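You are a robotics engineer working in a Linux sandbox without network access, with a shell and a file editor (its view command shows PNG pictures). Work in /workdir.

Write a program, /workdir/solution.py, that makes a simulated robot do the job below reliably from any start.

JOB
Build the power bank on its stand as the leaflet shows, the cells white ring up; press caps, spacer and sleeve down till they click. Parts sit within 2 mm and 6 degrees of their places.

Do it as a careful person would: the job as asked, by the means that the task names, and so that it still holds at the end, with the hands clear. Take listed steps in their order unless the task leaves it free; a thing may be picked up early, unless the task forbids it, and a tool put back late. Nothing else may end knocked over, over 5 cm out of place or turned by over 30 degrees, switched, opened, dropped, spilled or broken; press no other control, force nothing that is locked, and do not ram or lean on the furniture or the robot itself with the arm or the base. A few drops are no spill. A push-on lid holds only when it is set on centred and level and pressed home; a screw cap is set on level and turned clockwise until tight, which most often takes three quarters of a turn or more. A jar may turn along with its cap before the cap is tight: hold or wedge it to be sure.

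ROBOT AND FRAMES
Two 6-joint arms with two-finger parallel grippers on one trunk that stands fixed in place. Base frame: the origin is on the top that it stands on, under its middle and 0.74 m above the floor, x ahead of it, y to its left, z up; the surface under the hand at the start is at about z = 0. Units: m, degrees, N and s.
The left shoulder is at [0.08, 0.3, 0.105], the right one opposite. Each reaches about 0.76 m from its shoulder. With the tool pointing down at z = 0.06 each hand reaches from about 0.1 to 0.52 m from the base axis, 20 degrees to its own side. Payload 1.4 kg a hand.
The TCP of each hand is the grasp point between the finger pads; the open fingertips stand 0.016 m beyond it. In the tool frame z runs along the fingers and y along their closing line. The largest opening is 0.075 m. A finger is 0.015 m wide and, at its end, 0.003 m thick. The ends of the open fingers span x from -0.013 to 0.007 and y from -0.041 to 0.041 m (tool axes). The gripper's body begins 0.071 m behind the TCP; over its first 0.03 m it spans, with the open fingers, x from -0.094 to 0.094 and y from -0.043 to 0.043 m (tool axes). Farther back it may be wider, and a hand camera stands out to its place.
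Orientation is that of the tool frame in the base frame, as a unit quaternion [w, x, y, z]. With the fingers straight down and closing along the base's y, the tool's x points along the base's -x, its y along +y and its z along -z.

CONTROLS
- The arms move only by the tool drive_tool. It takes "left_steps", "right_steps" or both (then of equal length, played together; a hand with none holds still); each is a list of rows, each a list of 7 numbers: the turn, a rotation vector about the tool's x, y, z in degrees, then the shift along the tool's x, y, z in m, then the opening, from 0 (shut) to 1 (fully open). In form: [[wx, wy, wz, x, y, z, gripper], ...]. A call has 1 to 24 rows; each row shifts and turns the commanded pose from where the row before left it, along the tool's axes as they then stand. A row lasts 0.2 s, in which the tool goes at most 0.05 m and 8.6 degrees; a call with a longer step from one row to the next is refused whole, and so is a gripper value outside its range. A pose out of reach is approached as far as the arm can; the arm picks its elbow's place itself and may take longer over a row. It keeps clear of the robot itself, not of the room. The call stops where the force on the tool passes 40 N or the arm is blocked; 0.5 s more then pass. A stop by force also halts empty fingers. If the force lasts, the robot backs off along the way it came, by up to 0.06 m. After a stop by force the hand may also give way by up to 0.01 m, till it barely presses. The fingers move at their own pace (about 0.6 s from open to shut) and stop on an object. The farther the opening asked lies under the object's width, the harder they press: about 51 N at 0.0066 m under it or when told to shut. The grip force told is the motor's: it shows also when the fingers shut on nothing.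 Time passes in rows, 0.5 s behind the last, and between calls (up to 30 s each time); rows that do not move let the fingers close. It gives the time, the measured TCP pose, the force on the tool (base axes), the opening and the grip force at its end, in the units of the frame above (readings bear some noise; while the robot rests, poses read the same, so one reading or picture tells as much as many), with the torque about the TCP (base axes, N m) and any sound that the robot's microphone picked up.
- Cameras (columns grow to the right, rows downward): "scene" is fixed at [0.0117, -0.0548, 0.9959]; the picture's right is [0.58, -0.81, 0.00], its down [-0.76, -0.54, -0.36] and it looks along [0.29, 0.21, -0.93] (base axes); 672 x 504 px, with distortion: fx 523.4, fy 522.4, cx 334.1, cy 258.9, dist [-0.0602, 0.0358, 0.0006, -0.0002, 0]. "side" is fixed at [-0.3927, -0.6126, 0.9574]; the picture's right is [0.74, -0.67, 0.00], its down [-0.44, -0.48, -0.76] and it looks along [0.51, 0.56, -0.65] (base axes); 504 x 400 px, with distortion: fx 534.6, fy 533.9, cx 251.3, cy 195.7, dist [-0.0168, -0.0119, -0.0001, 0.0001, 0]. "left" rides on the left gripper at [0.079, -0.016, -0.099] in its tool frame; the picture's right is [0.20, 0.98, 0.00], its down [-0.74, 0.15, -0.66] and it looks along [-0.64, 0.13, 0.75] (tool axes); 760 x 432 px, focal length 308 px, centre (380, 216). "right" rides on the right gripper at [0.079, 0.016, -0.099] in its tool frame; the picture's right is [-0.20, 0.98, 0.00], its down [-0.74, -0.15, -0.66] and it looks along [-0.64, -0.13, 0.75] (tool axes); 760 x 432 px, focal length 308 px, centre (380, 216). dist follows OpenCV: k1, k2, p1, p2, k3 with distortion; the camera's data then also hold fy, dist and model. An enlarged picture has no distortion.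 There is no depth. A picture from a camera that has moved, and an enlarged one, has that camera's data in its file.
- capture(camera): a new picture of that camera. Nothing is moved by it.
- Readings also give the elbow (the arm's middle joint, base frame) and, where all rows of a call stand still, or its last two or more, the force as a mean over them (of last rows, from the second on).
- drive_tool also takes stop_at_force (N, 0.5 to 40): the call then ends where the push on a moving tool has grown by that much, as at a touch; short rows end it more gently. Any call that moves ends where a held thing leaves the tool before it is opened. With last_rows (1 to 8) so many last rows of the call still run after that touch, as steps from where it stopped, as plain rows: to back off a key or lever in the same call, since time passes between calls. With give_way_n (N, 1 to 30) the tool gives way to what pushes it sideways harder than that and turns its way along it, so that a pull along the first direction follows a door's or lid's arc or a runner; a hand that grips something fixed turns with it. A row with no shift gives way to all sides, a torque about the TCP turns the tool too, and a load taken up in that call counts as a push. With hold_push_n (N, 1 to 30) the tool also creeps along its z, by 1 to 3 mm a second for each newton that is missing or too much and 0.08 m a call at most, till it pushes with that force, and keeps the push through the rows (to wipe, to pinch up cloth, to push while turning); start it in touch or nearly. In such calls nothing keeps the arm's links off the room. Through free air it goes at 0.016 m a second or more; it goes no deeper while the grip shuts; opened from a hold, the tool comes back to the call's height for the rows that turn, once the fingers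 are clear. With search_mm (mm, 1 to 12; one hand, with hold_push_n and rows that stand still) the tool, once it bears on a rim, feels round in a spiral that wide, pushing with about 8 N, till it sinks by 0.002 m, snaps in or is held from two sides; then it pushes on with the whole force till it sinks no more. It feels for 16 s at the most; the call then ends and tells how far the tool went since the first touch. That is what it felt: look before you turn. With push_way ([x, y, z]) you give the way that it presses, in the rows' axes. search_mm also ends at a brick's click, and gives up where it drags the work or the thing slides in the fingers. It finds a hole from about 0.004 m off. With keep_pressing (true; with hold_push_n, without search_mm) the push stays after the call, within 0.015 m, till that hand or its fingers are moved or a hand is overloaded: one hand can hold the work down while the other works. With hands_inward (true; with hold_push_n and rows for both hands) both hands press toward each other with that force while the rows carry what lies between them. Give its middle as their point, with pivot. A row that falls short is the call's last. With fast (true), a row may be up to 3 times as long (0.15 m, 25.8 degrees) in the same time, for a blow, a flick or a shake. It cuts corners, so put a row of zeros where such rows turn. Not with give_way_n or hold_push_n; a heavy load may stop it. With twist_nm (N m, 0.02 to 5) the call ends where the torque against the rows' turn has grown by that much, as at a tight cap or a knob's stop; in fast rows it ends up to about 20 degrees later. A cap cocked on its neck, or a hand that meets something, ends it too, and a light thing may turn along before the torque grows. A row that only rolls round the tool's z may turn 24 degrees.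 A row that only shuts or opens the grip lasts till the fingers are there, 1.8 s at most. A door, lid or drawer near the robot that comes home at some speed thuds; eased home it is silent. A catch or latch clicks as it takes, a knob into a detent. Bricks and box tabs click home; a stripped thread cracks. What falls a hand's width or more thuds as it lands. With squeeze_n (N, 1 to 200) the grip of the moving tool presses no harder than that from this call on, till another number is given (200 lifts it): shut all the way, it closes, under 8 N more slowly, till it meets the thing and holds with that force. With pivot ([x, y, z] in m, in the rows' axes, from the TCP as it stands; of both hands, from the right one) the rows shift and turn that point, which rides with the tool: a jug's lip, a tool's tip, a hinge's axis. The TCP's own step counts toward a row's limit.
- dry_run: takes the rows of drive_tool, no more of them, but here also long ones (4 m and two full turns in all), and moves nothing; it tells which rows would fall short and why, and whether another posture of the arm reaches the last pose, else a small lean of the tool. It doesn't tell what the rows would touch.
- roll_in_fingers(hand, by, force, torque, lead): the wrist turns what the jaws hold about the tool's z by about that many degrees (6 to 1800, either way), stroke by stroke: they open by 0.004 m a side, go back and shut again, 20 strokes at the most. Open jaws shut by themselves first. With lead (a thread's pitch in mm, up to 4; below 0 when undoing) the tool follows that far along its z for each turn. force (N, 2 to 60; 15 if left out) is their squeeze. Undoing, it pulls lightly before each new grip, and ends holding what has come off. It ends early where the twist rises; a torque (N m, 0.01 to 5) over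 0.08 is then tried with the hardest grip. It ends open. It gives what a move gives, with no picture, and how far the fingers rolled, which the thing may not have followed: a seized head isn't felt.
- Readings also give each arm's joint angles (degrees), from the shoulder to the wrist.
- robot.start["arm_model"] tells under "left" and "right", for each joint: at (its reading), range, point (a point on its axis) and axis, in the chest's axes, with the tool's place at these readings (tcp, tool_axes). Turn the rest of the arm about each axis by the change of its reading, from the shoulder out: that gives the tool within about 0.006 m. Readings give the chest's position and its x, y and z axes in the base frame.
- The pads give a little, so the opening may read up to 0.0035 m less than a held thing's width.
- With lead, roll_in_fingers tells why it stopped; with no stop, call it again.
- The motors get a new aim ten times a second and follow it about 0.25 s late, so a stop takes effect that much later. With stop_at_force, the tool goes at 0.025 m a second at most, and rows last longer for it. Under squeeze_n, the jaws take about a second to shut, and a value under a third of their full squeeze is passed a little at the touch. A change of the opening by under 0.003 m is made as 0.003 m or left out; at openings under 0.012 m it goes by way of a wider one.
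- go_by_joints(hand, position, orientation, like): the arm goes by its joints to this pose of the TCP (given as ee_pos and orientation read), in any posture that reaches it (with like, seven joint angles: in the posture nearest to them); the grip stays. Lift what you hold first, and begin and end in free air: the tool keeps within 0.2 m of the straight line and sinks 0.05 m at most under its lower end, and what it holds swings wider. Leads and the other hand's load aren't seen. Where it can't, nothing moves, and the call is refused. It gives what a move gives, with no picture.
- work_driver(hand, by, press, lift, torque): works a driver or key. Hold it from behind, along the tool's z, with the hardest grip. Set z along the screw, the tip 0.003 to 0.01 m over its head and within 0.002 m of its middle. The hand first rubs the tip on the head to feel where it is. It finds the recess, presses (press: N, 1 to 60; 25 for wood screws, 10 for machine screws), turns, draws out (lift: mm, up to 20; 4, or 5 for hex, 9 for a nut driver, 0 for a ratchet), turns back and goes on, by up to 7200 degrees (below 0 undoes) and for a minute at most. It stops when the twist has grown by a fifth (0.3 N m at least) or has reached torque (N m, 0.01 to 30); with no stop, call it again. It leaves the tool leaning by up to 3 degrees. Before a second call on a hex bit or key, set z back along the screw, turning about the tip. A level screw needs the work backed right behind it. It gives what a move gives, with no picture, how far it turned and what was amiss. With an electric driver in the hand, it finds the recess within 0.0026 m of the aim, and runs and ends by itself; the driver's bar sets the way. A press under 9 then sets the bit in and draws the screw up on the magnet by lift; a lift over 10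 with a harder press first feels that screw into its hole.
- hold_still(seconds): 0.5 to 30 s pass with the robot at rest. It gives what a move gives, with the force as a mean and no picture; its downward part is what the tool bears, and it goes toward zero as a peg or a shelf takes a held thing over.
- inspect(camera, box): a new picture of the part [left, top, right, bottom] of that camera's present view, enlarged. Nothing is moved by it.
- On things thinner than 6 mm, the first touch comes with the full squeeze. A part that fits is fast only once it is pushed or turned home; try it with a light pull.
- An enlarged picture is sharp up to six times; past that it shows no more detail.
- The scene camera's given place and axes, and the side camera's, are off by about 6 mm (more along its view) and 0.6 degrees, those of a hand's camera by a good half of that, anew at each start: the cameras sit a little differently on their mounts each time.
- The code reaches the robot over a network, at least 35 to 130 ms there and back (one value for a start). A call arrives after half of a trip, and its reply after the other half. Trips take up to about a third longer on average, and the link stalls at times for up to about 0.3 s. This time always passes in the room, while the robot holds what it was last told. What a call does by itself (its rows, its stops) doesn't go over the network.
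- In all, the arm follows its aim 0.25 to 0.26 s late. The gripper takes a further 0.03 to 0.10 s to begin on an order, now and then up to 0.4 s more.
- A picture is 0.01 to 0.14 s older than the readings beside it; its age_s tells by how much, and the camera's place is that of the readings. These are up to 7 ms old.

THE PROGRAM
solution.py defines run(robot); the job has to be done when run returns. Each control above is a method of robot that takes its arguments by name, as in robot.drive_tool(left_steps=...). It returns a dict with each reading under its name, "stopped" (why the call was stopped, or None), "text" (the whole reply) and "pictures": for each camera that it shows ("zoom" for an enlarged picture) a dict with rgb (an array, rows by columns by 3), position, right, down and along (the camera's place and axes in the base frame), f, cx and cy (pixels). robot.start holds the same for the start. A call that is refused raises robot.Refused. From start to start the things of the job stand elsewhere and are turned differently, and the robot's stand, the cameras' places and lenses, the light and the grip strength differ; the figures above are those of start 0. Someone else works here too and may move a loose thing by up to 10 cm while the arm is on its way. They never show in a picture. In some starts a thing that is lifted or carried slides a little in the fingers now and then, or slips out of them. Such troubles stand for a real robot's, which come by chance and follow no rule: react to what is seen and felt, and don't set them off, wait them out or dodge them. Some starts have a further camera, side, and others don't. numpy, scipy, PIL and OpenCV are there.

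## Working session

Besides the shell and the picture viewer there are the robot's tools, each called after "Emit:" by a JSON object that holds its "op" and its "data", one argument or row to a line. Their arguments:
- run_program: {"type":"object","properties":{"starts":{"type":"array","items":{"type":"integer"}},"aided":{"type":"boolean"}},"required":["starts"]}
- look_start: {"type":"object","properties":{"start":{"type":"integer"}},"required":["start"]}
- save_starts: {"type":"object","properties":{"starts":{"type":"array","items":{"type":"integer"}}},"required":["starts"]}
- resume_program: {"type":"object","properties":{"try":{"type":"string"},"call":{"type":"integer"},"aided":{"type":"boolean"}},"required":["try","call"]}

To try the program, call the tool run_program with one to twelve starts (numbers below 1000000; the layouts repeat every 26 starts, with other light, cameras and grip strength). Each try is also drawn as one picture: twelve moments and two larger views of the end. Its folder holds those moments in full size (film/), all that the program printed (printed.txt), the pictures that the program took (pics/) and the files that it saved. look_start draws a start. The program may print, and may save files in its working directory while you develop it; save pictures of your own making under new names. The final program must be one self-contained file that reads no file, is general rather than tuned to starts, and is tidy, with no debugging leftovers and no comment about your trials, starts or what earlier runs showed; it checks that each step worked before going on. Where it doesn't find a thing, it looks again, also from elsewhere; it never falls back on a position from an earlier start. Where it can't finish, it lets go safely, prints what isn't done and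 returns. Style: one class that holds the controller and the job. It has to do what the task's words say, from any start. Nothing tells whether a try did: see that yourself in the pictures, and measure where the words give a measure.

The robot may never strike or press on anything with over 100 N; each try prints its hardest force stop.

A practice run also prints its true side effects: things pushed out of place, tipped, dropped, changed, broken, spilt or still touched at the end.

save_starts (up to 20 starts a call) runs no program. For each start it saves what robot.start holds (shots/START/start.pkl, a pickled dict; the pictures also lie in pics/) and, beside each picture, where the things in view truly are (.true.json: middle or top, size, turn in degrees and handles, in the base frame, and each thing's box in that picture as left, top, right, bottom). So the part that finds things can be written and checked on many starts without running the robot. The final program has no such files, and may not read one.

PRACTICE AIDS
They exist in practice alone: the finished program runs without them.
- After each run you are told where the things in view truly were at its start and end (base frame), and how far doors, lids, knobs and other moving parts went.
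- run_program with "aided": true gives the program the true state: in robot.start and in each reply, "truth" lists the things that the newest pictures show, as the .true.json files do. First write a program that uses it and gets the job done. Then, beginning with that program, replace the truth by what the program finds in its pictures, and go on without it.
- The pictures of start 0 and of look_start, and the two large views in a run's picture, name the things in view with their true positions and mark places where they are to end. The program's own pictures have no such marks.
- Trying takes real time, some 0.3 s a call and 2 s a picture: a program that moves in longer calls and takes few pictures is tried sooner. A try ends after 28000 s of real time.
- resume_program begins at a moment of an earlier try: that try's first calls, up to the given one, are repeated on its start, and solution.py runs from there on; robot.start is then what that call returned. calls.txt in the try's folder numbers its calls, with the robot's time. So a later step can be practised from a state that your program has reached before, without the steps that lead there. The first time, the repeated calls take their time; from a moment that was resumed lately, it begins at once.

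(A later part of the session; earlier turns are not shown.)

Emit:
{"op": "run_program", "data": {
  "starts": [236,237,238,239,240,241,242,243,244,245,246,247]
}}

```text
start 236: the program ran to its end; ended at 890 s after 532 calls; force stops 0; side effects: none; picture: runs/076_start236/film.png
truly, at the start (base frame, m): steel assembly stand middle [0.301, 0.261, 0.009], turned -92.0 degrees; copper contact plate middle [0.209, 0.465, 0.015], turned -84.0 degrees; purple round cell middle [0.212, -0.078, 0.033], turned 80.0 degrees; purple round cell middle [0.283, 0.053, 0.033], turned -93.0 degrees; purple round cell middle [0.141, 0.137, 0.033], turned -8.0 degrees; purple round cell middle [0.164, 0.002, 0.033], turned 98.0 degrees; purple round cell middle [0.126, 0.182, 0.033], turned -138.0 degrees; red cell bridge middle [0.193, 0.174, 0.008], turned -97.0 degrees; green charger board middle [0.32, 0.478, 0.018], turned -84.0 degrees; black foot cap middle [0.153, 0.459, 0.018], turned -84.0 degrees; white cell spacer middle [0.412, 0.278, 0.011], turned -64.0 degrees; blue metal sleeve middle [0.438, 0.111, 0.015], turned 113.0 degrees; grey top cap middle [0.141, 0.066, 0.004], turned 12.0 degrees; orange dust cap middle [0.531, -0.021, 0.005], turned 69.0 degrees; orange dust cap middle [0.18, 0.275, 0.005], turned 147.0 degrees; teal phone back middle [0.324, -0.29, 0.031], turned -90.0 degrees
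truly, at the end (base frame, m): steel assembly stand middle [0.301, 0.261, 0.009], turned -92.0 degrees; copper contact plate middle [0.301, 0.26, 0.021], turned -92.0 degrees; purple round cell middle [0.299, 0.218, 0.055], turned -21.0 degrees; purple round cell middle [0.301, 0.261, 0.055], turned 99.0 degrees; purple round cell middle [0.303, 0.282, 0.055], turned 104.0 degrees; purple round cell middle [0.303, 0.302, 0.055], turned -111.0 degrees; red cell bridge middle [0.302, 0.261, 0.087], turned -93.0 degrees; green charger board middle [0.302, 0.26, 0.095], turned 87.0 degrees; black foot cap middle [0.301, 0.261, 0.019], turned 87.0 degrees; white cell spacer middle [0.301, 0.261, 0.032], turned 87.0 degrees; blue metal sleeve middle [0.301, 0.261, 0.062], turned -93.0 degrees; grey top cap middle [0.301, 0.261, 0.105], turned -92.0 degrees; orange dust cap middle [0.303, 0.287, 0.108], turned 89.0 degrees; orange dust cap middle [0.3, 0.235, 0.108], turned -93.0 degrees; long parts board middle [0.237, 0.468, 0.007], turned -84.0 degrees; teal phone back middle [0.324, -0.29, 0.031], turned -90.0 degrees
All parts are fitted.

start 237: the program ran to its end; ended at 723 s after 467 calls; force stops 0; side effects: none; picture: runs/076_start237/film.png
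truly, at the start (base frame, m): steel assembly stand middle [0.344, 0.017, 0.009], turned 171.0 degrees; copper contact plate middle [0.31, 0.269, 0.015], turned -64.0 degrees; purple round cell middle [0.209, -0.342, 0.033], turned 149.0 degrees; purple round cell middle [0.22, -0.251, 0.033], turned -8.0 degrees; purple round cell middle [0.238, -0.086, 0.033], turned 64.0 degrees; purple round cell middle [0.517, -0.208, 0.033], turned 88.0 degrees; purple round cell middle [0.46, -0.06, 0.033], turned 162.0 degrees; red cell bridge middle [0.254, 0.128, 0.008], turned 10.0 degrees; green charger board middle [0.41, 0.319, 0.018], turned -64.0 degrees; black foot cap middle [0.259, 0.244, 0.018], turned -64.0 degrees; white cell spacer middle [0.114, 0.006, 0.011], turned 109.0 degrees; blue metal sleeve middle [0.421, -0.2, 0.043], turned -84.0 degrees; grey top cap middle [0.128, -0.16, 0.004], turned -98.0 degrees; orange dust cap middle [0.408, -0.288, 0.005], turned 164.0 degrees; orange dust cap middle [0.235, 0.036, 0.005], turned -135.0 degrees; long parts board middle [0.335, 0.282, 0.007], turned -64.0 degrees
truly, at the end (base frame, m): steel assembly stand middle [0.344, 0.017, 0.009], turned 171.0 degrees; copper contact plate middle [0.344, 0.017, 0.021], turned -10.0 degrees; purple round cell middle [0.344, 0.017, 0.055], turned 10.0 degrees; purple round cell middle [0.323, 0.02, 0.055], turned 146.0 degrees; purple round cell middle [0.302, 0.023, 0.055], turned 73.0 degrees; purple round cell middle [0.365, 0.013, 0.055], turned 95.0 degrees; red cell bridge middle [0.344, 0.017, 0.087], turned -9.0 degrees; green charger board middle [0.344, 0.017, 0.095], turned -9.0 degrees; black foot cap middle [0.344, 0.017, 0.019], turned -9.0 degrees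; white cell spacer middle [0.344, 0.017, 0.032], turned 171.0 degrees; blue metal sleeve middle [0.344, 0.017, 0.062], turned 171.0 degrees; grey top cap middle [0.344, 0.017, 0.105], turned -9.0 degrees; orange dust cap middle [0.369, 0.012, 0.108], turned 170.0 degrees; orange dust cap middle [0.318, 0.021, 0.108], turned -9.0 degrees; long parts board middle [0.335, 0.282, 0.007], turned -64.0 degrees; teal phone back middle [0.324, -0.49, 0.031], turned -90.0 degrees
All parts are fitted.

start 238: the program ran to its end; ended at 1072 s after 632 calls; force stops 0; side effects: none; picture: runs/076_start238/film.png
truly, at the start (base frame, m): steel assembly stand middle [0.28, 0.231, 0.009], turned -18.0 degrees; copper contact plate middle [0.242, 0.439, 0.015], turned -113.0 degrees; purple round cell middle [0.317, -0.061, 0.033], turned 24.0 degrees; purple round cell middle [0.257, 0.129, 0.033], turned -9.0 degrees; purple round cell middle [0.16, 0.179, 0.033], turned -43.0 degrees; purple round cell middle [0.447, -0.128, 0.033], turned 123.0 degrees; purple round cell middle [0.083, 0.127, 0.033], turned 55.0 degrees; red cell bridge middle [0.294, 0.418, 0.013], turned -113.0 degrees; green charger board middle [0.345, 0.396, 0.018], turned -113.0 degrees; black foot cap middle [0.19, 0.461, 0.018], turned -113.0 degrees; white cell spacer middle [0.438, 0.386, 0.011], turned 79.0 degrees; blue metal sleeve middle [0.439, 0.014, 0.015], turned -88.0 degrees; grey top cap middle [0.165, 0.04, 0.004], turned -46.0 degrees; orange dust cap middle [0.183, 0.124, 0.005], turned 48.0 degrees; orange dust cap middle [0.469, 0.245, 0.005], turned 119.0 degrees; teal phone back middle [0.324, -0.29, 0.031], turned -90.0 degrees
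truly, at the end (base frame, m): steel assembly stand middle [0.28, 0.231, 0.009], turned -18.0 degrees; copper contact plate middle [0.28, 0.231, 0.021], turned 162.0 degrees; purple round cell middle [0.26, 0.238, 0.055], turned -53.0 degrees; purple round cell middle [0.3, 0.225, 0.055], turned 25.0 degrees; purple round cell middle [0.28, 0.231, 0.055], turned 24.0 degrees; purple round cell middle [0.32, 0.219, 0.055], turned 116.0 degrees; red cell bridge middle [0.28, 0.231, 0.087], turned 162.0 degrees; green charger board middle [0.28, 0.232, 0.095], turned 163.0 degrees; white cell spacer middle [0.28, 0.231, 0.032], turned -18.0 degrees; blue metal sleeve middle [0.28, 0.231, 0.062], turned -18.0 degrees; grey top cap middle [0.28, 0.231, 0.105], turned -18.0 degrees; orange dust cap middle [0.255, 0.239, 0.108], turned -18.0 degrees; orange dust cap middle [0.305, 0.224, 0.108], turned 162.0 degrees; long parts board middle [0.268, 0.428, 0.007], turned -113.0 degrees; teal phone back middle [0.324, -0.29, 0.031], turned -90.0 degrees; new socket board middle [0.289, -0.155, 0.015], turned -90.0 degrees
plate: the left arm was stopped: stopped in row 6 (left hand): the held thing left the tool; the commanded pose is now the measured one
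bridge: the left arm was stopped: stopped in row 11 (left hand): the held thing left the tool; the commanded pose is now the measured one
All parts are fitted.

start 239: the program ran to its end; ended at 823 s after 545 calls; force stops 0; side effects: none; picture: runs/076_start239/film.png
truly, at the start (base frame, m): steel assembly stand middle [0.318, 0.335, 0.009], turned -91.0 degrees; copper contact plate middle [0.286, 0.569, 0.015], turned -87.0 degrees; purple round cell middle [0.171, 0.199, 0.033], turned -99.0 degrees; purple round cell middle [0.305, 0.218, 0.033], turned 109.0 degrees; purple round cell middle [0.231, 0.149, 0.033], turned 70.0 degrees; purple round cell middle [0.312, 0.041, 0.033], turned 33.0 degrees; purple round cell middle [0.438, 0.341, 0.033], turned -170.0 degrees; red cell bridge middle [0.097, 0.527, 0.008], turned 76.0 degrees; green charger board middle [0.397, 0.576, 0.018], turned -87.0 degrees; black foot cap middle [0.23, 0.566, 0.018], turned -87.0 degrees; white cell spacer middle [0.158, 0.018, 0.011], turned -1.0 degrees; blue metal sleeve middle [0.474, 0.081, 0.015], turned 163.0 degrees; grey top cap middle [0.167, 0.395, 0.004], turned 63.0 degrees; orange dust cap middle [0.239, 0.377, 0.005], turned -22.0 degrees; teal phone back middle [0.324, -0.19, 0.031], turned -90.0 degrees; black cell holder middle [0.354, 0.155, 0.008], turned -90.0 degrees
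truly, at the end (base frame, m): steel assembly stand middle [0.318, 0.335, 0.009], turned -91.0 degrees; copper contact plate middle [0.318, 0.335, 0.021], turned -91.0 degrees; purple round cell middle [0.319, 0.377, 0.055], turned -68.0 degrees; purple round cell middle [0.317, 0.294, 0.055], turned 56.0 degrees; purple round cell middle [0.318, 0.314, 0.055], turned 63.0 degrees; purple round cell middle [0.318, 0.336, 0.055], turned 15.0 degrees; purple round cell middle [0.319, 0.356, 0.055], turned 55.0 degrees; green charger board middle [0.318, 0.335, 0.095], turned -92.0 degrees; black foot cap middle [0.318, 0.335, 0.019], turned -91.0 degrees; white cell spacer middle [0.318, 0.335, 0.032], turned 89.0 degrees; blue metal sleeve middle [0.318, 0.335, 0.062], turned -91.0 degrees; grey top cap middle [0.318, 0.335, 0.105], turned -92.0 degrees; orange dust cap middle [0.319, 0.361, 0.108], turned 88.0 degrees; orange dust cap middle [0.317, 0.309, 0.108], turned 88.0 degrees; long parts board middle [0.314, 0.571, 0.007], turned -87.0 degrees; teal phone back middle [0.324, -0.19, 0.031], turned -90.0 degrees
dust cap: the left arm would meet the robot
All parts are fitted.

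start 240: the program ran to its end; ended at 1035 s after 629 calls; force stops 0; side effects: none; picture: runs/076_start240/film.png
truly, at the start (base frame, m): steel assembly stand middle [0.152, 0.047, 0.009], turned -100.0 degrees; copper contact plate middle [0.221, 0.375, 0.015], turned -111.0 degrees; purple round cell middle [0.408, -0.216, 0.033], turned -64.0 degrees; purple round cell middle [0.172, 0.18, 0.033], turned 27.0 degrees; purple round cell middle [0.311, 0.065, 0.033], turned 11.0 degrees; purple round cell middle [0.445, 0.039, 0.033], turned -39.0 degrees; purple round cell middle [0.435, 0.179, 0.033], turned 121.0 degrees; red cell bridge middle [0.249, 0.29, 0.013], turned -104.0 degrees; green charger board middle [0.325, 0.335, 0.018], turned -111.0 degrees; black foot cap middle [0.169, 0.395, 0.018], turned -111.0 degrees; white cell spacer middle [0.404, 0.132, 0.011], turned -174.0 degrees; blue metal sleeve middle [0.448, -0.114, 0.015], turned 77.0 degrees; grey top cap middle [0.13, -0.125, 0.004], turned 173.0 degrees; orange dust cap middle [0.142, -0.066, 0.005], turned 106.0 degrees; orange dust cap middle [0.294, 0.007, 0.005], turned 112.0 degrees; teal phone back middle [0.324, -0.39, 0.031], turned -90.0 degrees
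truly, at the end (base frame, m): steel assembly stand middle [0.152, 0.047, 0.009], turned -100.0 degrees; copper contact plate middle [0.152, 0.047, 0.021], turned 80.0 degrees; purple round cell middle [0.148, 0.027, 0.055], turned 72.0 degrees; purple round cell middle [0.145, 0.006, 0.055], turned -55.0 degrees; purple round cell middle [0.155, 0.068, 0.055], turned 142.0 degrees; purple round cell middle [0.152, 0.047, 0.055], turned 15.0 degrees; red cell bridge middle [0.152, 0.047, 0.087], turned 80.0 degrees; green charger board middle [0.152, 0.047, 0.095], turned 80.0 degrees; black foot cap middle [0.152, 0.047, 0.019], turned 80.0 degrees; white cell spacer middle [0.152, 0.047, 0.032], turned 80.0 degrees; blue metal sleeve middle [0.152, 0.047, 0.062], turned 80.0 degrees; grey top cap middle [0.152, 0.047, 0.105], turned -100.0 degrees; orange dust cap middle [0.147, 0.022, 0.108], turned 80.0 degrees; orange dust cap middle [0.156, 0.073, 0.108], turned 79.0 degrees; long parts board middle [0.247, 0.365, 0.007], turned -111.0 degrees; teal phone back middle [0.324, -0.39, 0.031], turned -90.0 degrees
dust cap: the dust cap does not go in
All parts are fitted.

start 241: the program ran to its end; ended at 826 s after 505 calls; force stops 0; side effects: none; picture: runs/076_start241/film.png
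truly, at the start (base frame, m): steel assembly stand middle [0.318, 0.161, 0.009], turned -81.0 degrees; copper contact plate middle [0.313, 0.38, 0.015], turned -100.0 degrees; purple round cell middle [0.403, 0.179, 0.033], turned 179.0 degrees; purple round cell middle [0.423, -0.139, 0.033], turned -53.0 degrees; purple round cell middle [0.296, 0.011, 0.033], turned -2.0 degrees; purple round cell middle [0.207, 0.113, 0.033], turned -73.0 degrees; purple round cell middle [0.188, 0.162, 0.033], turned 14.0 degrees; red cell bridge middle [0.368, 0.37, 0.013], turned -100.0 degrees; green charger board middle [0.423, 0.36, 0.018], turned -100.0 degrees; black foot cap middle [0.258, 0.389, 0.018], turned -100.0 degrees; white cell spacer middle [0.195, -0.037, 0.011], turned -93.0 degrees; blue metal sleeve middle [0.456, 0.192, 0.043], turned -101.0 degrees; grey top cap middle [0.149, -0.167, 0.004], turned -111.0 degrees; orange dust cap middle [0.25, -0.141, 0.005], turned -69.0 degrees; orange dust cap middle [0.099, 0.118, 0.005], turned -65.0 degrees; long parts board middle [0.341, 0.375, 0.007], turned -100.0 degrees
truly, at the end (base frame, m): steel assembly stand middle [0.318, 0.161, 0.009], turned -81.0 degrees; copper contact plate middle [0.318, 0.16, 0.021], turned 98.0 degrees; purple round cell middle [0.315, 0.182, 0.055], turned -140.0 degrees; purple round cell middle [0.319, 0.161, 0.055], turned 67.0 degrees; purple round cell middle [0.325, 0.119, 0.055], turned -34.0 degrees; purple round cell middle [0.322, 0.14, 0.055], turned 101.0 degrees; red cell bridge middle [0.319, 0.161, 0.087], turned 99.0 degrees; green charger board middle [0.319, 0.161, 0.095], turned 99.0 degrees; black foot cap middle [0.318, 0.161, 0.019], turned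 99.0 degrees; white cell spacer middle [0.318, 0.161, 0.032], turned -81.0 degrees; blue metal sleeve middle [0.318, 0.161, 0.062], turned 99.0 degrees; grey top cap middle [0.318, 0.161, 0.105], turned -81.0 degrees; orange dust cap middle [0.322, 0.135, 0.108], turned -82.0 degrees; orange dust cap middle [0.315, 0.187, 0.108], turned -82.0 degrees; long parts board middle [0.341, 0.375, 0.007], turned -100.0 degrees; teal phone back middle [0.324, -0.39, 0.031], turned -90.0 degrees
top cap: the top cap is not where it was
All parts are fitted.

start 242: the program ran to its end; ended at 1016 s after 594 calls; force stops 0; side effects: none; picture: runs/076_start242/film.png
truly, at the start (base frame, m): steel assembly stand middle [0.333, 0.049, 0.009], turned -94.0 degrees; copper contact plate middle [0.297, 0.247, 0.015], turned -95.0 degrees; purple round cell middle [-0.005, -0.161, 0.033], turned -149.0 degrees; purple round cell middle [0.153, -0.16, 0.033], turned -177.0 degrees; purple round cell middle [0.276, -0.065, 0.033], turned 93.0 degrees; purple round cell middle [0.141, 0.006, 0.033], turned 80.0 degrees; purple round cell middle [0.446, -0.124, 0.033], turned 169.0 degrees; red cell bridge middle [0.361, 0.216, 0.013], turned 78.0 degrees; green charger board middle [0.409, 0.238, 0.018], turned -95.0 degrees; black foot cap middle [0.241, 0.252, 0.018], turned -95.0 degrees; white cell spacer middle [0.442, -0.025, 0.011], turned -117.0 degrees; blue metal sleeve middle [0.193, -0.277, 0.015], turned 87.0 degrees; grey top cap middle [0.294, -0.188, 0.004], turned -88.0 degrees; orange dust cap middle [0.216, 0.065, 0.005], turned 85.0 degrees; orange dust cap middle [0.182, 0.052, 0.005], turned -18.0 degrees; long parts board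 middle [0.325, 0.245, 0.007], turned -95.0 degrees
truly, at the end (base frame, m): steel assembly stand middle [0.333, 0.049, 0.009], turned -94.0 degrees; copper contact plate middle [0.333, 0.05, 0.021], turned 86.0 degrees; purple round cell middle [0.336, 0.092, 0.055], turned -71.0 degrees; purple round cell middle [0.333, 0.05, 0.055], turned 160.0 degrees; purple round cell middle [0.329, 0.008, 0.055], turned 168.0 degrees; purple round cell middle [0.334, 0.071, 0.055], turned -143.0 degrees; red cell bridge middle [0.333, 0.05, 0.087], turned -95.0 degrees; green charger board middle [0.332, 0.05, 0.095], turned 85.0 degrees; black foot cap middle [0.333, 0.049, 0.019], turned 86.0 degrees; white cell spacer middle [0.333, 0.049, 0.032], turned -95.0 degrees; blue metal sleeve middle [0.333, 0.049, 0.062], turned 85.0 degrees; grey top cap middle [0.333, 0.049, 0.105], turned -95.0 degrees; orange dust cap middle [0.33, 0.024, 0.108], turned 86.0 degrees; orange dust cap middle [0.335, 0.075, 0.108], turned -95.0 degrees; long parts board middle [0.325, 0.245, 0.007], turned -95.0 degrees; teal phone back middle [0.324, -0.49, 0.031], turned -90.0 degrees
sleeve: the sleeve was not caught
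dust cap: the dust cap is not where it was
All parts are fitted.

start 243: the program ran to its end; ended at 1082 s after 627 calls; force stops 0; side effects: none; picture: runs/076_start243/film.png
truly, at the start (base frame, m): steel assembly stand middle [0.172, 0.127, 0.009], turned -121.0 degrees; copper contact plate middle [0.31, 0.319, 0.015], turned -95.0 degrees; purple round cell middle [0.274, 0.178, 0.033], turned 35.0 degrees; purple round cell middle [0.123, -0.041, 0.033], turned 92.0 degrees; purple round cell middle [0.258, -0.184, 0.033], turned 173.0 degrees; purple round cell middle [0.444, -0.098, 0.033], turned 151.0 degrees; purple round cell middle [0.278, -0.11, 0.033], turned -120.0 degrees; red cell bridge middle [0.149, 0.386, 0.008], turned 14.0 degrees; green charger board middle [0.422, 0.31, 0.018], turned -95.0 degrees; black foot cap middle [0.255, 0.324, 0.018], turned -95.0 degrees; white cell spacer middle [0.367, 0.149, 0.011], turned -124.0 degrees; blue metal sleeve middle [0.428, 0.021, 0.015], turned 91.0 degrees; grey top cap middle [0.249, -0.042, 0.004], turned 3.0 degrees; orange dust cap middle [0.126, -0.117, 0.005], turned 121.0 degrees; orange dust cap middle [0.372, -0.208, 0.005], turned 31.0 degrees; long parts board middle [0.338, 0.317, 0.007], turned -95.0 degrees
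truly, at the end (base frame, m): steel assembly stand middle [0.172, 0.127, 0.009], turned -121.0 degrees; copper contact plate middle [0.172, 0.127, 0.021], turned 59.0 degrees; purple round cell middle [0.15, 0.091, 0.055], turned -157.0 degrees; purple round cell middle [0.161, 0.109, 0.055], turned 78.0 degrees; purple round cell middle [0.183, 0.145, 0.055], turned 5.0 degrees; purple round cell middle [0.193, 0.163, 0.055], turned 78.0 degrees; red cell bridge middle [0.172, 0.127, 0.087], turned 59.0 degrees; green charger board middle [0.172, 0.127, 0.095], turned 59.0 degrees; black foot cap middle [0.172, 0.127, 0.019], turned -121.0 degrees; white cell spacer middle [0.172, 0.127, 0.032], turned -121.0 degrees; blue metal sleeve middle [0.172, 0.127, 0.062], turned -121.0 degrees; grey top cap middle [0.172, 0.127, 0.105], turned -121.0 degrees; orange dust cap middle [0.158, 0.105, 0.108], turned 59.0 degrees; orange dust cap middle [0.185, 0.149, 0.108], turned 58.0 degrees; long parts board middle [0.338, 0.317, 0.007], turned -95.0 degrees; teal phone back middle [0.324, -0.39, 0.031], turned -90.0 degrees
board: the left arm was stopped: stopped in row 12 (left hand): the held thing left the tool; the commanded pose is now the measured one
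board: the board is not where it was
All parts are fitted.

start 244: the program ran to its end; ended at 811 s after 496 calls; force stops 0; side effects: none; picture: runs/076_start244/film.png
truly, at the start (base frame, m): steel assembly stand middle [0.262, 0.122, 0.009], turned -85.0 degrees; copper contact plate middle [0.302, 0.368, 0.015], turned -53.0 degrees; purple round cell middle [0.118, 0.03, 0.033], turned -153.0 degrees; purple round cell middle [0.18, 0.074, 0.033], turned -110.0 degrees; purple round cell middle [0.182, 0.208, 0.033], turned 80.0 degrees; purple round cell middle [0.174, -0.012, 0.033], turned -126.0 degrees; purple round cell middle [0.453, 0.039, 0.033], turned -120.0 degrees; red cell bridge middle [0.405, 0.158, 0.008], turned 144.0 degrees; green charger board middle [0.392, 0.434, 0.018], turned -53.0 degrees; black foot cap middle [0.257, 0.334, 0.018], turned -53.0 degrees; white cell spacer middle [0.113, -0.132, 0.011], turned 118.0 degrees; blue metal sleeve middle [0.464, -0.068, 0.043], turned -90.0 degrees; grey top cap middle [0.224, -0.12, 0.004], turned 56.0 degrees; orange dust cap middle [0.231, -0.035, 0.005], turned -17.0 degrees; orange dust cap middle [0.411, -0.184, 0.005], turned -3.0 degrees; teal phone back middle [0.324, -0.39, 0.031], turned -90.0 degrees
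truly, at the end (base frame, m): steel assembly stand middle [0.262, 0.122, 0.009], turned -85.0 degrees; copper contact plate middle [0.261, 0.122, 0.021], turned -86.0 degrees; purple round cell middle [0.263, 0.101, 0.055], turned 154.0 degrees; purple round cell middle [0.265, 0.08, 0.055], turned 160.0 degrees; purple round cell middle [0.26, 0.143, 0.055], turned 7.0 degrees; purple round cell middle [0.262, 0.122, 0.055], turned -63.0 degrees; purple round cell middle [0.258, 0.164, 0.055], turned 70.0 degrees; red cell bridge middle [0.262, 0.122, 0.087], turned 95.0 degrees; green charger board middle [0.262, 0.122, 0.095], turned -85.0 degrees; black foot cap middle [0.262, 0.122, 0.019], turned 95.0 degrees; white cell spacer middle [0.262, 0.122, 0.032], turned 95.0 degrees; blue metal sleeve middle [0.262, 0.122, 0.062], turned -85.0 degrees; grey top cap middle [0.262, 0.122, 0.105], turned 94.0 degrees; orange dust cap middle [0.26, 0.148, 0.108], turned -86.0 degrees; orange dust cap middle [0.264, 0.096, 0.108], turned 94.0 degrees; long parts board middle [0.324, 0.384, 0.007], turned -53.0 degrees
plate: the left arm was stopped: stopped in row 7 (left hand): the held thing left the tool; the commanded pose is now the measured one
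All parts are fitted.

start 245: the program ran to its end; ended at 896 s after 561 calls; force stops 0; side effects: none; picture: runs/076_start245/film.png
truly, at the start (base frame, m): steel assembly stand middle [0.307, 0.039, 0.009], turned -77.0 degrees; copper contact plate middle [0.314, 0.237, 0.015], turned -96.0 degrees; purple round cell middle [0.444, 0.08, 0.033], turned -127.0 degrees; purple round cell middle [0.296, -0.225, 0.033], turned 2.0 degrees; purple round cell middle [0.415, 0.005, 0.033], turned 12.0 degrees; purple round cell middle [0.434, -0.038, 0.033], turned -55.0 degrees; purple round cell middle [0.216, 0.029, 0.033], turned -154.0 degrees; red cell bridge middle [0.14, 0.122, 0.008], turned 100.0 degrees; green charger board middle [0.426, 0.226, 0.018], turned -96.0 degrees; black foot cap middle [0.258, 0.242, 0.018], turned -96.0 degrees; white cell spacer middle [0.302, -0.145, 0.011], turned -89.0 degrees; blue metal sleeve middle [0.474, -0.193, 0.015], turned -30.0 degrees; grey top cap middle [0.172, -0.197, 0.004], turned 101.0 degrees; orange dust cap middle [0.228, -0.272, 0.005], turned -16.0 degrees; orange dust cap middle [0.139, 0.038, 0.005], turned 136.0 degrees; long parts board middle [0.342, 0.234, 0.007], turned -96.0 degrees
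truly, at the end (base frame, m): steel assembly stand middle [0.307, 0.039, 0.009], turned -77.0 degrees; copper contact plate middle [0.307, 0.039, 0.021], turned -78.0 degrees; purple round cell middle [0.312, 0.019, 0.055], turned 177.0 degrees; purple round cell middle [0.298, 0.08, 0.055], turned 51.0 degrees; purple round cell middle [0.307, 0.039, 0.055], turned 84.0 degrees; purple round cell middle [0.316, -0.002, 0.055], turned 96.0 degrees; red cell bridge middle [0.307, 0.039, 0.087], turned 103.0 degrees; green charger board middle [0.307, 0.039, 0.095], turned 103.0 degrees; black foot cap middle [0.307, 0.039, 0.019], turned -78.0 degrees; white cell spacer middle [0.307, 0.039, 0.032], turned -77.0 degrees; blue metal sleeve middle [0.307, 0.039, 0.062], turned 102.0 degrees; grey top cap middle [0.307, 0.039, 0.105], turned 102.0 degrees; orange dust cap middle [0.313, 0.014, 0.108], turned 101.0 degrees; orange dust cap middle [0.301, 0.064, 0.108], turned 103.0 degrees; long parts board middle [0.342, 0.234, 0.007], turned -96.0 degrees; teal phone back middle [0.324, -0.49, 0.031], turned -90.0 degrees
foot cap: the left arm was stopped: stopped in row 8 (left hand): the held thing left the tool; the commanded pose is now the measured one
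board: the left arm was stopped: stopped in row 24 (left hand): the held thing left the tool; the commanded pose is now the measured one
All parts are fitted.

start 246: the program ran to its end; ended at 886 s after 580 calls; force stops 0; side effects: none; picture: runs/076_start246/film.png
truly, at the start (base frame, m): steel assembly stand middle [0.3, 0.054, 0.009], turned -86.0 degrees; copper contact plate middle [0.289, 0.25, 0.015], turned -79.0 degrees; purple round cell middle [0.375, -0.334, 0.033], turned -40.0 degrees; purple round cell middle [0.448, 0.116, 0.033], turned 129.0 degrees; purple round cell middle [0.461, 0.014, 0.033], turned -138.0 degrees; purple round cell middle [0.289, -0.227, 0.033], turned 108.0 degrees; purple round cell middle [0.157, -0.133, 0.033], turned 105.0 degrees; red cell bridge middle [0.114, 0.181, 0.008], turned -105.0 degrees; green charger board middle [0.399, 0.271, 0.018], turned -79.0 degrees; black foot cap middle [0.234, 0.24, 0.018], turned -79.0 degrees; white cell spacer middle [0.207, -0.143, 0.011], turned -87.0 degrees; blue metal sleeve middle [0.468, -0.231, 0.015], turned -60.0 degrees; grey top cap middle [0.129, 0.036, 0.004], turned 1.0 degrees; orange dust cap middle [0.185, -0.039, 0.005], turned 155.0 degrees; orange dust cap middle [0.404, 0.048, 0.005], turned -66.0 degrees; long parts board middle [0.317, 0.256, 0.007], turned -79.0 degrees
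truly, at the end (base frame, m): steel assembly stand middle [0.3, 0.054, 0.009], turned -86.0 degrees; copper contact plate middle [0.3, 0.054, 0.021], turned 93.0 degrees; purple round cell middle [0.297, 0.096, 0.055], turned -29.0 degrees; purple round cell middle [0.303, 0.012, 0.055], turned 62.0 degrees; purple round cell middle [0.3, 0.054, 0.055], turned 178.0 degrees; purple round cell middle [0.299, 0.075, 0.055], turned 126.0 degrees; purple round cell middle [0.301, 0.033, 0.055], turned -5.0 degrees; red cell bridge middle [0.3, 0.054, 0.087], turned -86.0 degrees; green charger board middle [0.3, 0.054, 0.095], turned 93.0 degrees; black foot cap middle [0.3, 0.054, 0.019], turned 94.0 degrees; white cell spacer middle [0.3, 0.054, 0.032], turned -86.0 degrees; blue metal sleeve middle [0.3, 0.054, 0.062], turned 94.0 degrees; grey top cap middle [0.3, 0.054, 0.105], turned -86.0 degrees; orange dust cap middle [0.298, 0.08, 0.108], turned 93.0 degrees; orange dust cap middle [0.302, 0.028, 0.108], turned -87.0 degrees; long parts board middle [0.317, 0.256, 0.007], turned -79.0 degrees
cell: the cell is not home
cell: the left fingers have landed on something
All parts are fitted.

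start 247: the program ran to its end; ended at 774 s after 489 calls; force stops 0; side effects: none; picture: runs/076_start247/film.png
truly, at the start (base frame, m): steel assembly stand middle [0.32, 0.365, 0.009], turned -83.0 degrees; copper contact plate middle [0.284, 0.54, 0.015], turned -88.0 degrees; purple round cell middle [0.415, 0.171, 0.033], turned -16.0 degrees; purple round cell middle [0.463, 0.354, 0.033], turned 68.0 degrees; purple round cell middle [0.237, 0.084, 0.033], turned -167.0 degrees; purple round cell middle [0.299, 0.093, 0.033], turned 53.0 degrees; purple round cell middle [0.139, 0.125, 0.033], turned 67.0 degrees; red cell bridge middle [0.059, 0.49, 0.008], turned 117.0 degrees; green charger board middle [0.396, 0.544, 0.018], turned -88.0 degrees; black foot cap middle [0.228, 0.538, 0.018], turned -88.0 degrees; white cell spacer middle [0.406, 0.316, 0.011], turned -86.0 degrees; blue metal sleeve middle [0.421, 0.042, 0.015], turned 88.0 degrees; grey top cap middle [0.186, 0.245, 0.004], turned 5.0 degrees; orange dust cap middle [0.169, 0.165, 0.005], turned -176.0 degrees; orange dust cap middle [0.465, 0.149, 0.005], turned 39.0 degrees; teal phone back middle [0.324, -0.19, 0.031], turned -90.0 degrees
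truly, at the end (base frame, m): steel assembly stand middle [0.32, 0.365, 0.009], turned -83.0 degrees; copper contact plate middle [0.319, 0.366, 0.021], turned -83.0 degrees; purple round cell middle [0.317, 0.386, 0.055], turned -2.0 degrees; purple round cell middle [0.315, 0.407, 0.055], turned -132.0 degrees; purple round cell middle [0.325, 0.324, 0.055], turned -167.0 degrees; purple round cell middle [0.32, 0.366, 0.055], turned 36.0 degrees; purple round cell middle [0.323, 0.345, 0.055], turned 139.0 degrees; red cell bridge middle [0.32, 0.365, 0.087], turned 97.0 degrees; green charger board middle [0.32, 0.365, 0.095], turned -83.0 degrees; black foot cap middle [0.32, 0.365, 0.019], turned -83.0 degrees; white cell spacer middle [0.32, 0.365, 0.032], turned 97.0 degrees; blue metal sleeve middle [0.32, 0.365, 0.062], turned -83.0 degrees; grey top cap middle [0.32, 0.365, 0.105], turned 97.0 degrees; orange dust cap middle [0.323, 0.34, 0.108], turned -83.0 degrees; orange dust cap middle [0.317, 0.391, 0.108], turned 96.0 degrees; black cell holder middle [0.354, 0.155, 0.008], turned -90.0 degrees
sleeve: the left arm would meet the robot
All parts are fitted.
```

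```bash
cd /workdir && cmp solution.py dev/cand_075.py && cp solution.py dev/fallback_076.py && ls runs/076_start239 runs/076_start239/film
```

```text
runs/076_start239:
calls.txt
film
film.png
pics
printed.txt
solution.py

runs/076_start239/film:
00_0s.png
01_43s.png
02_72s.png
03_110s.png
04_159s.png
05_226s.png
06_285s.png
07_398s.png
08_555s.png
09_699s.png
10_759s.png
11_823s.png
```

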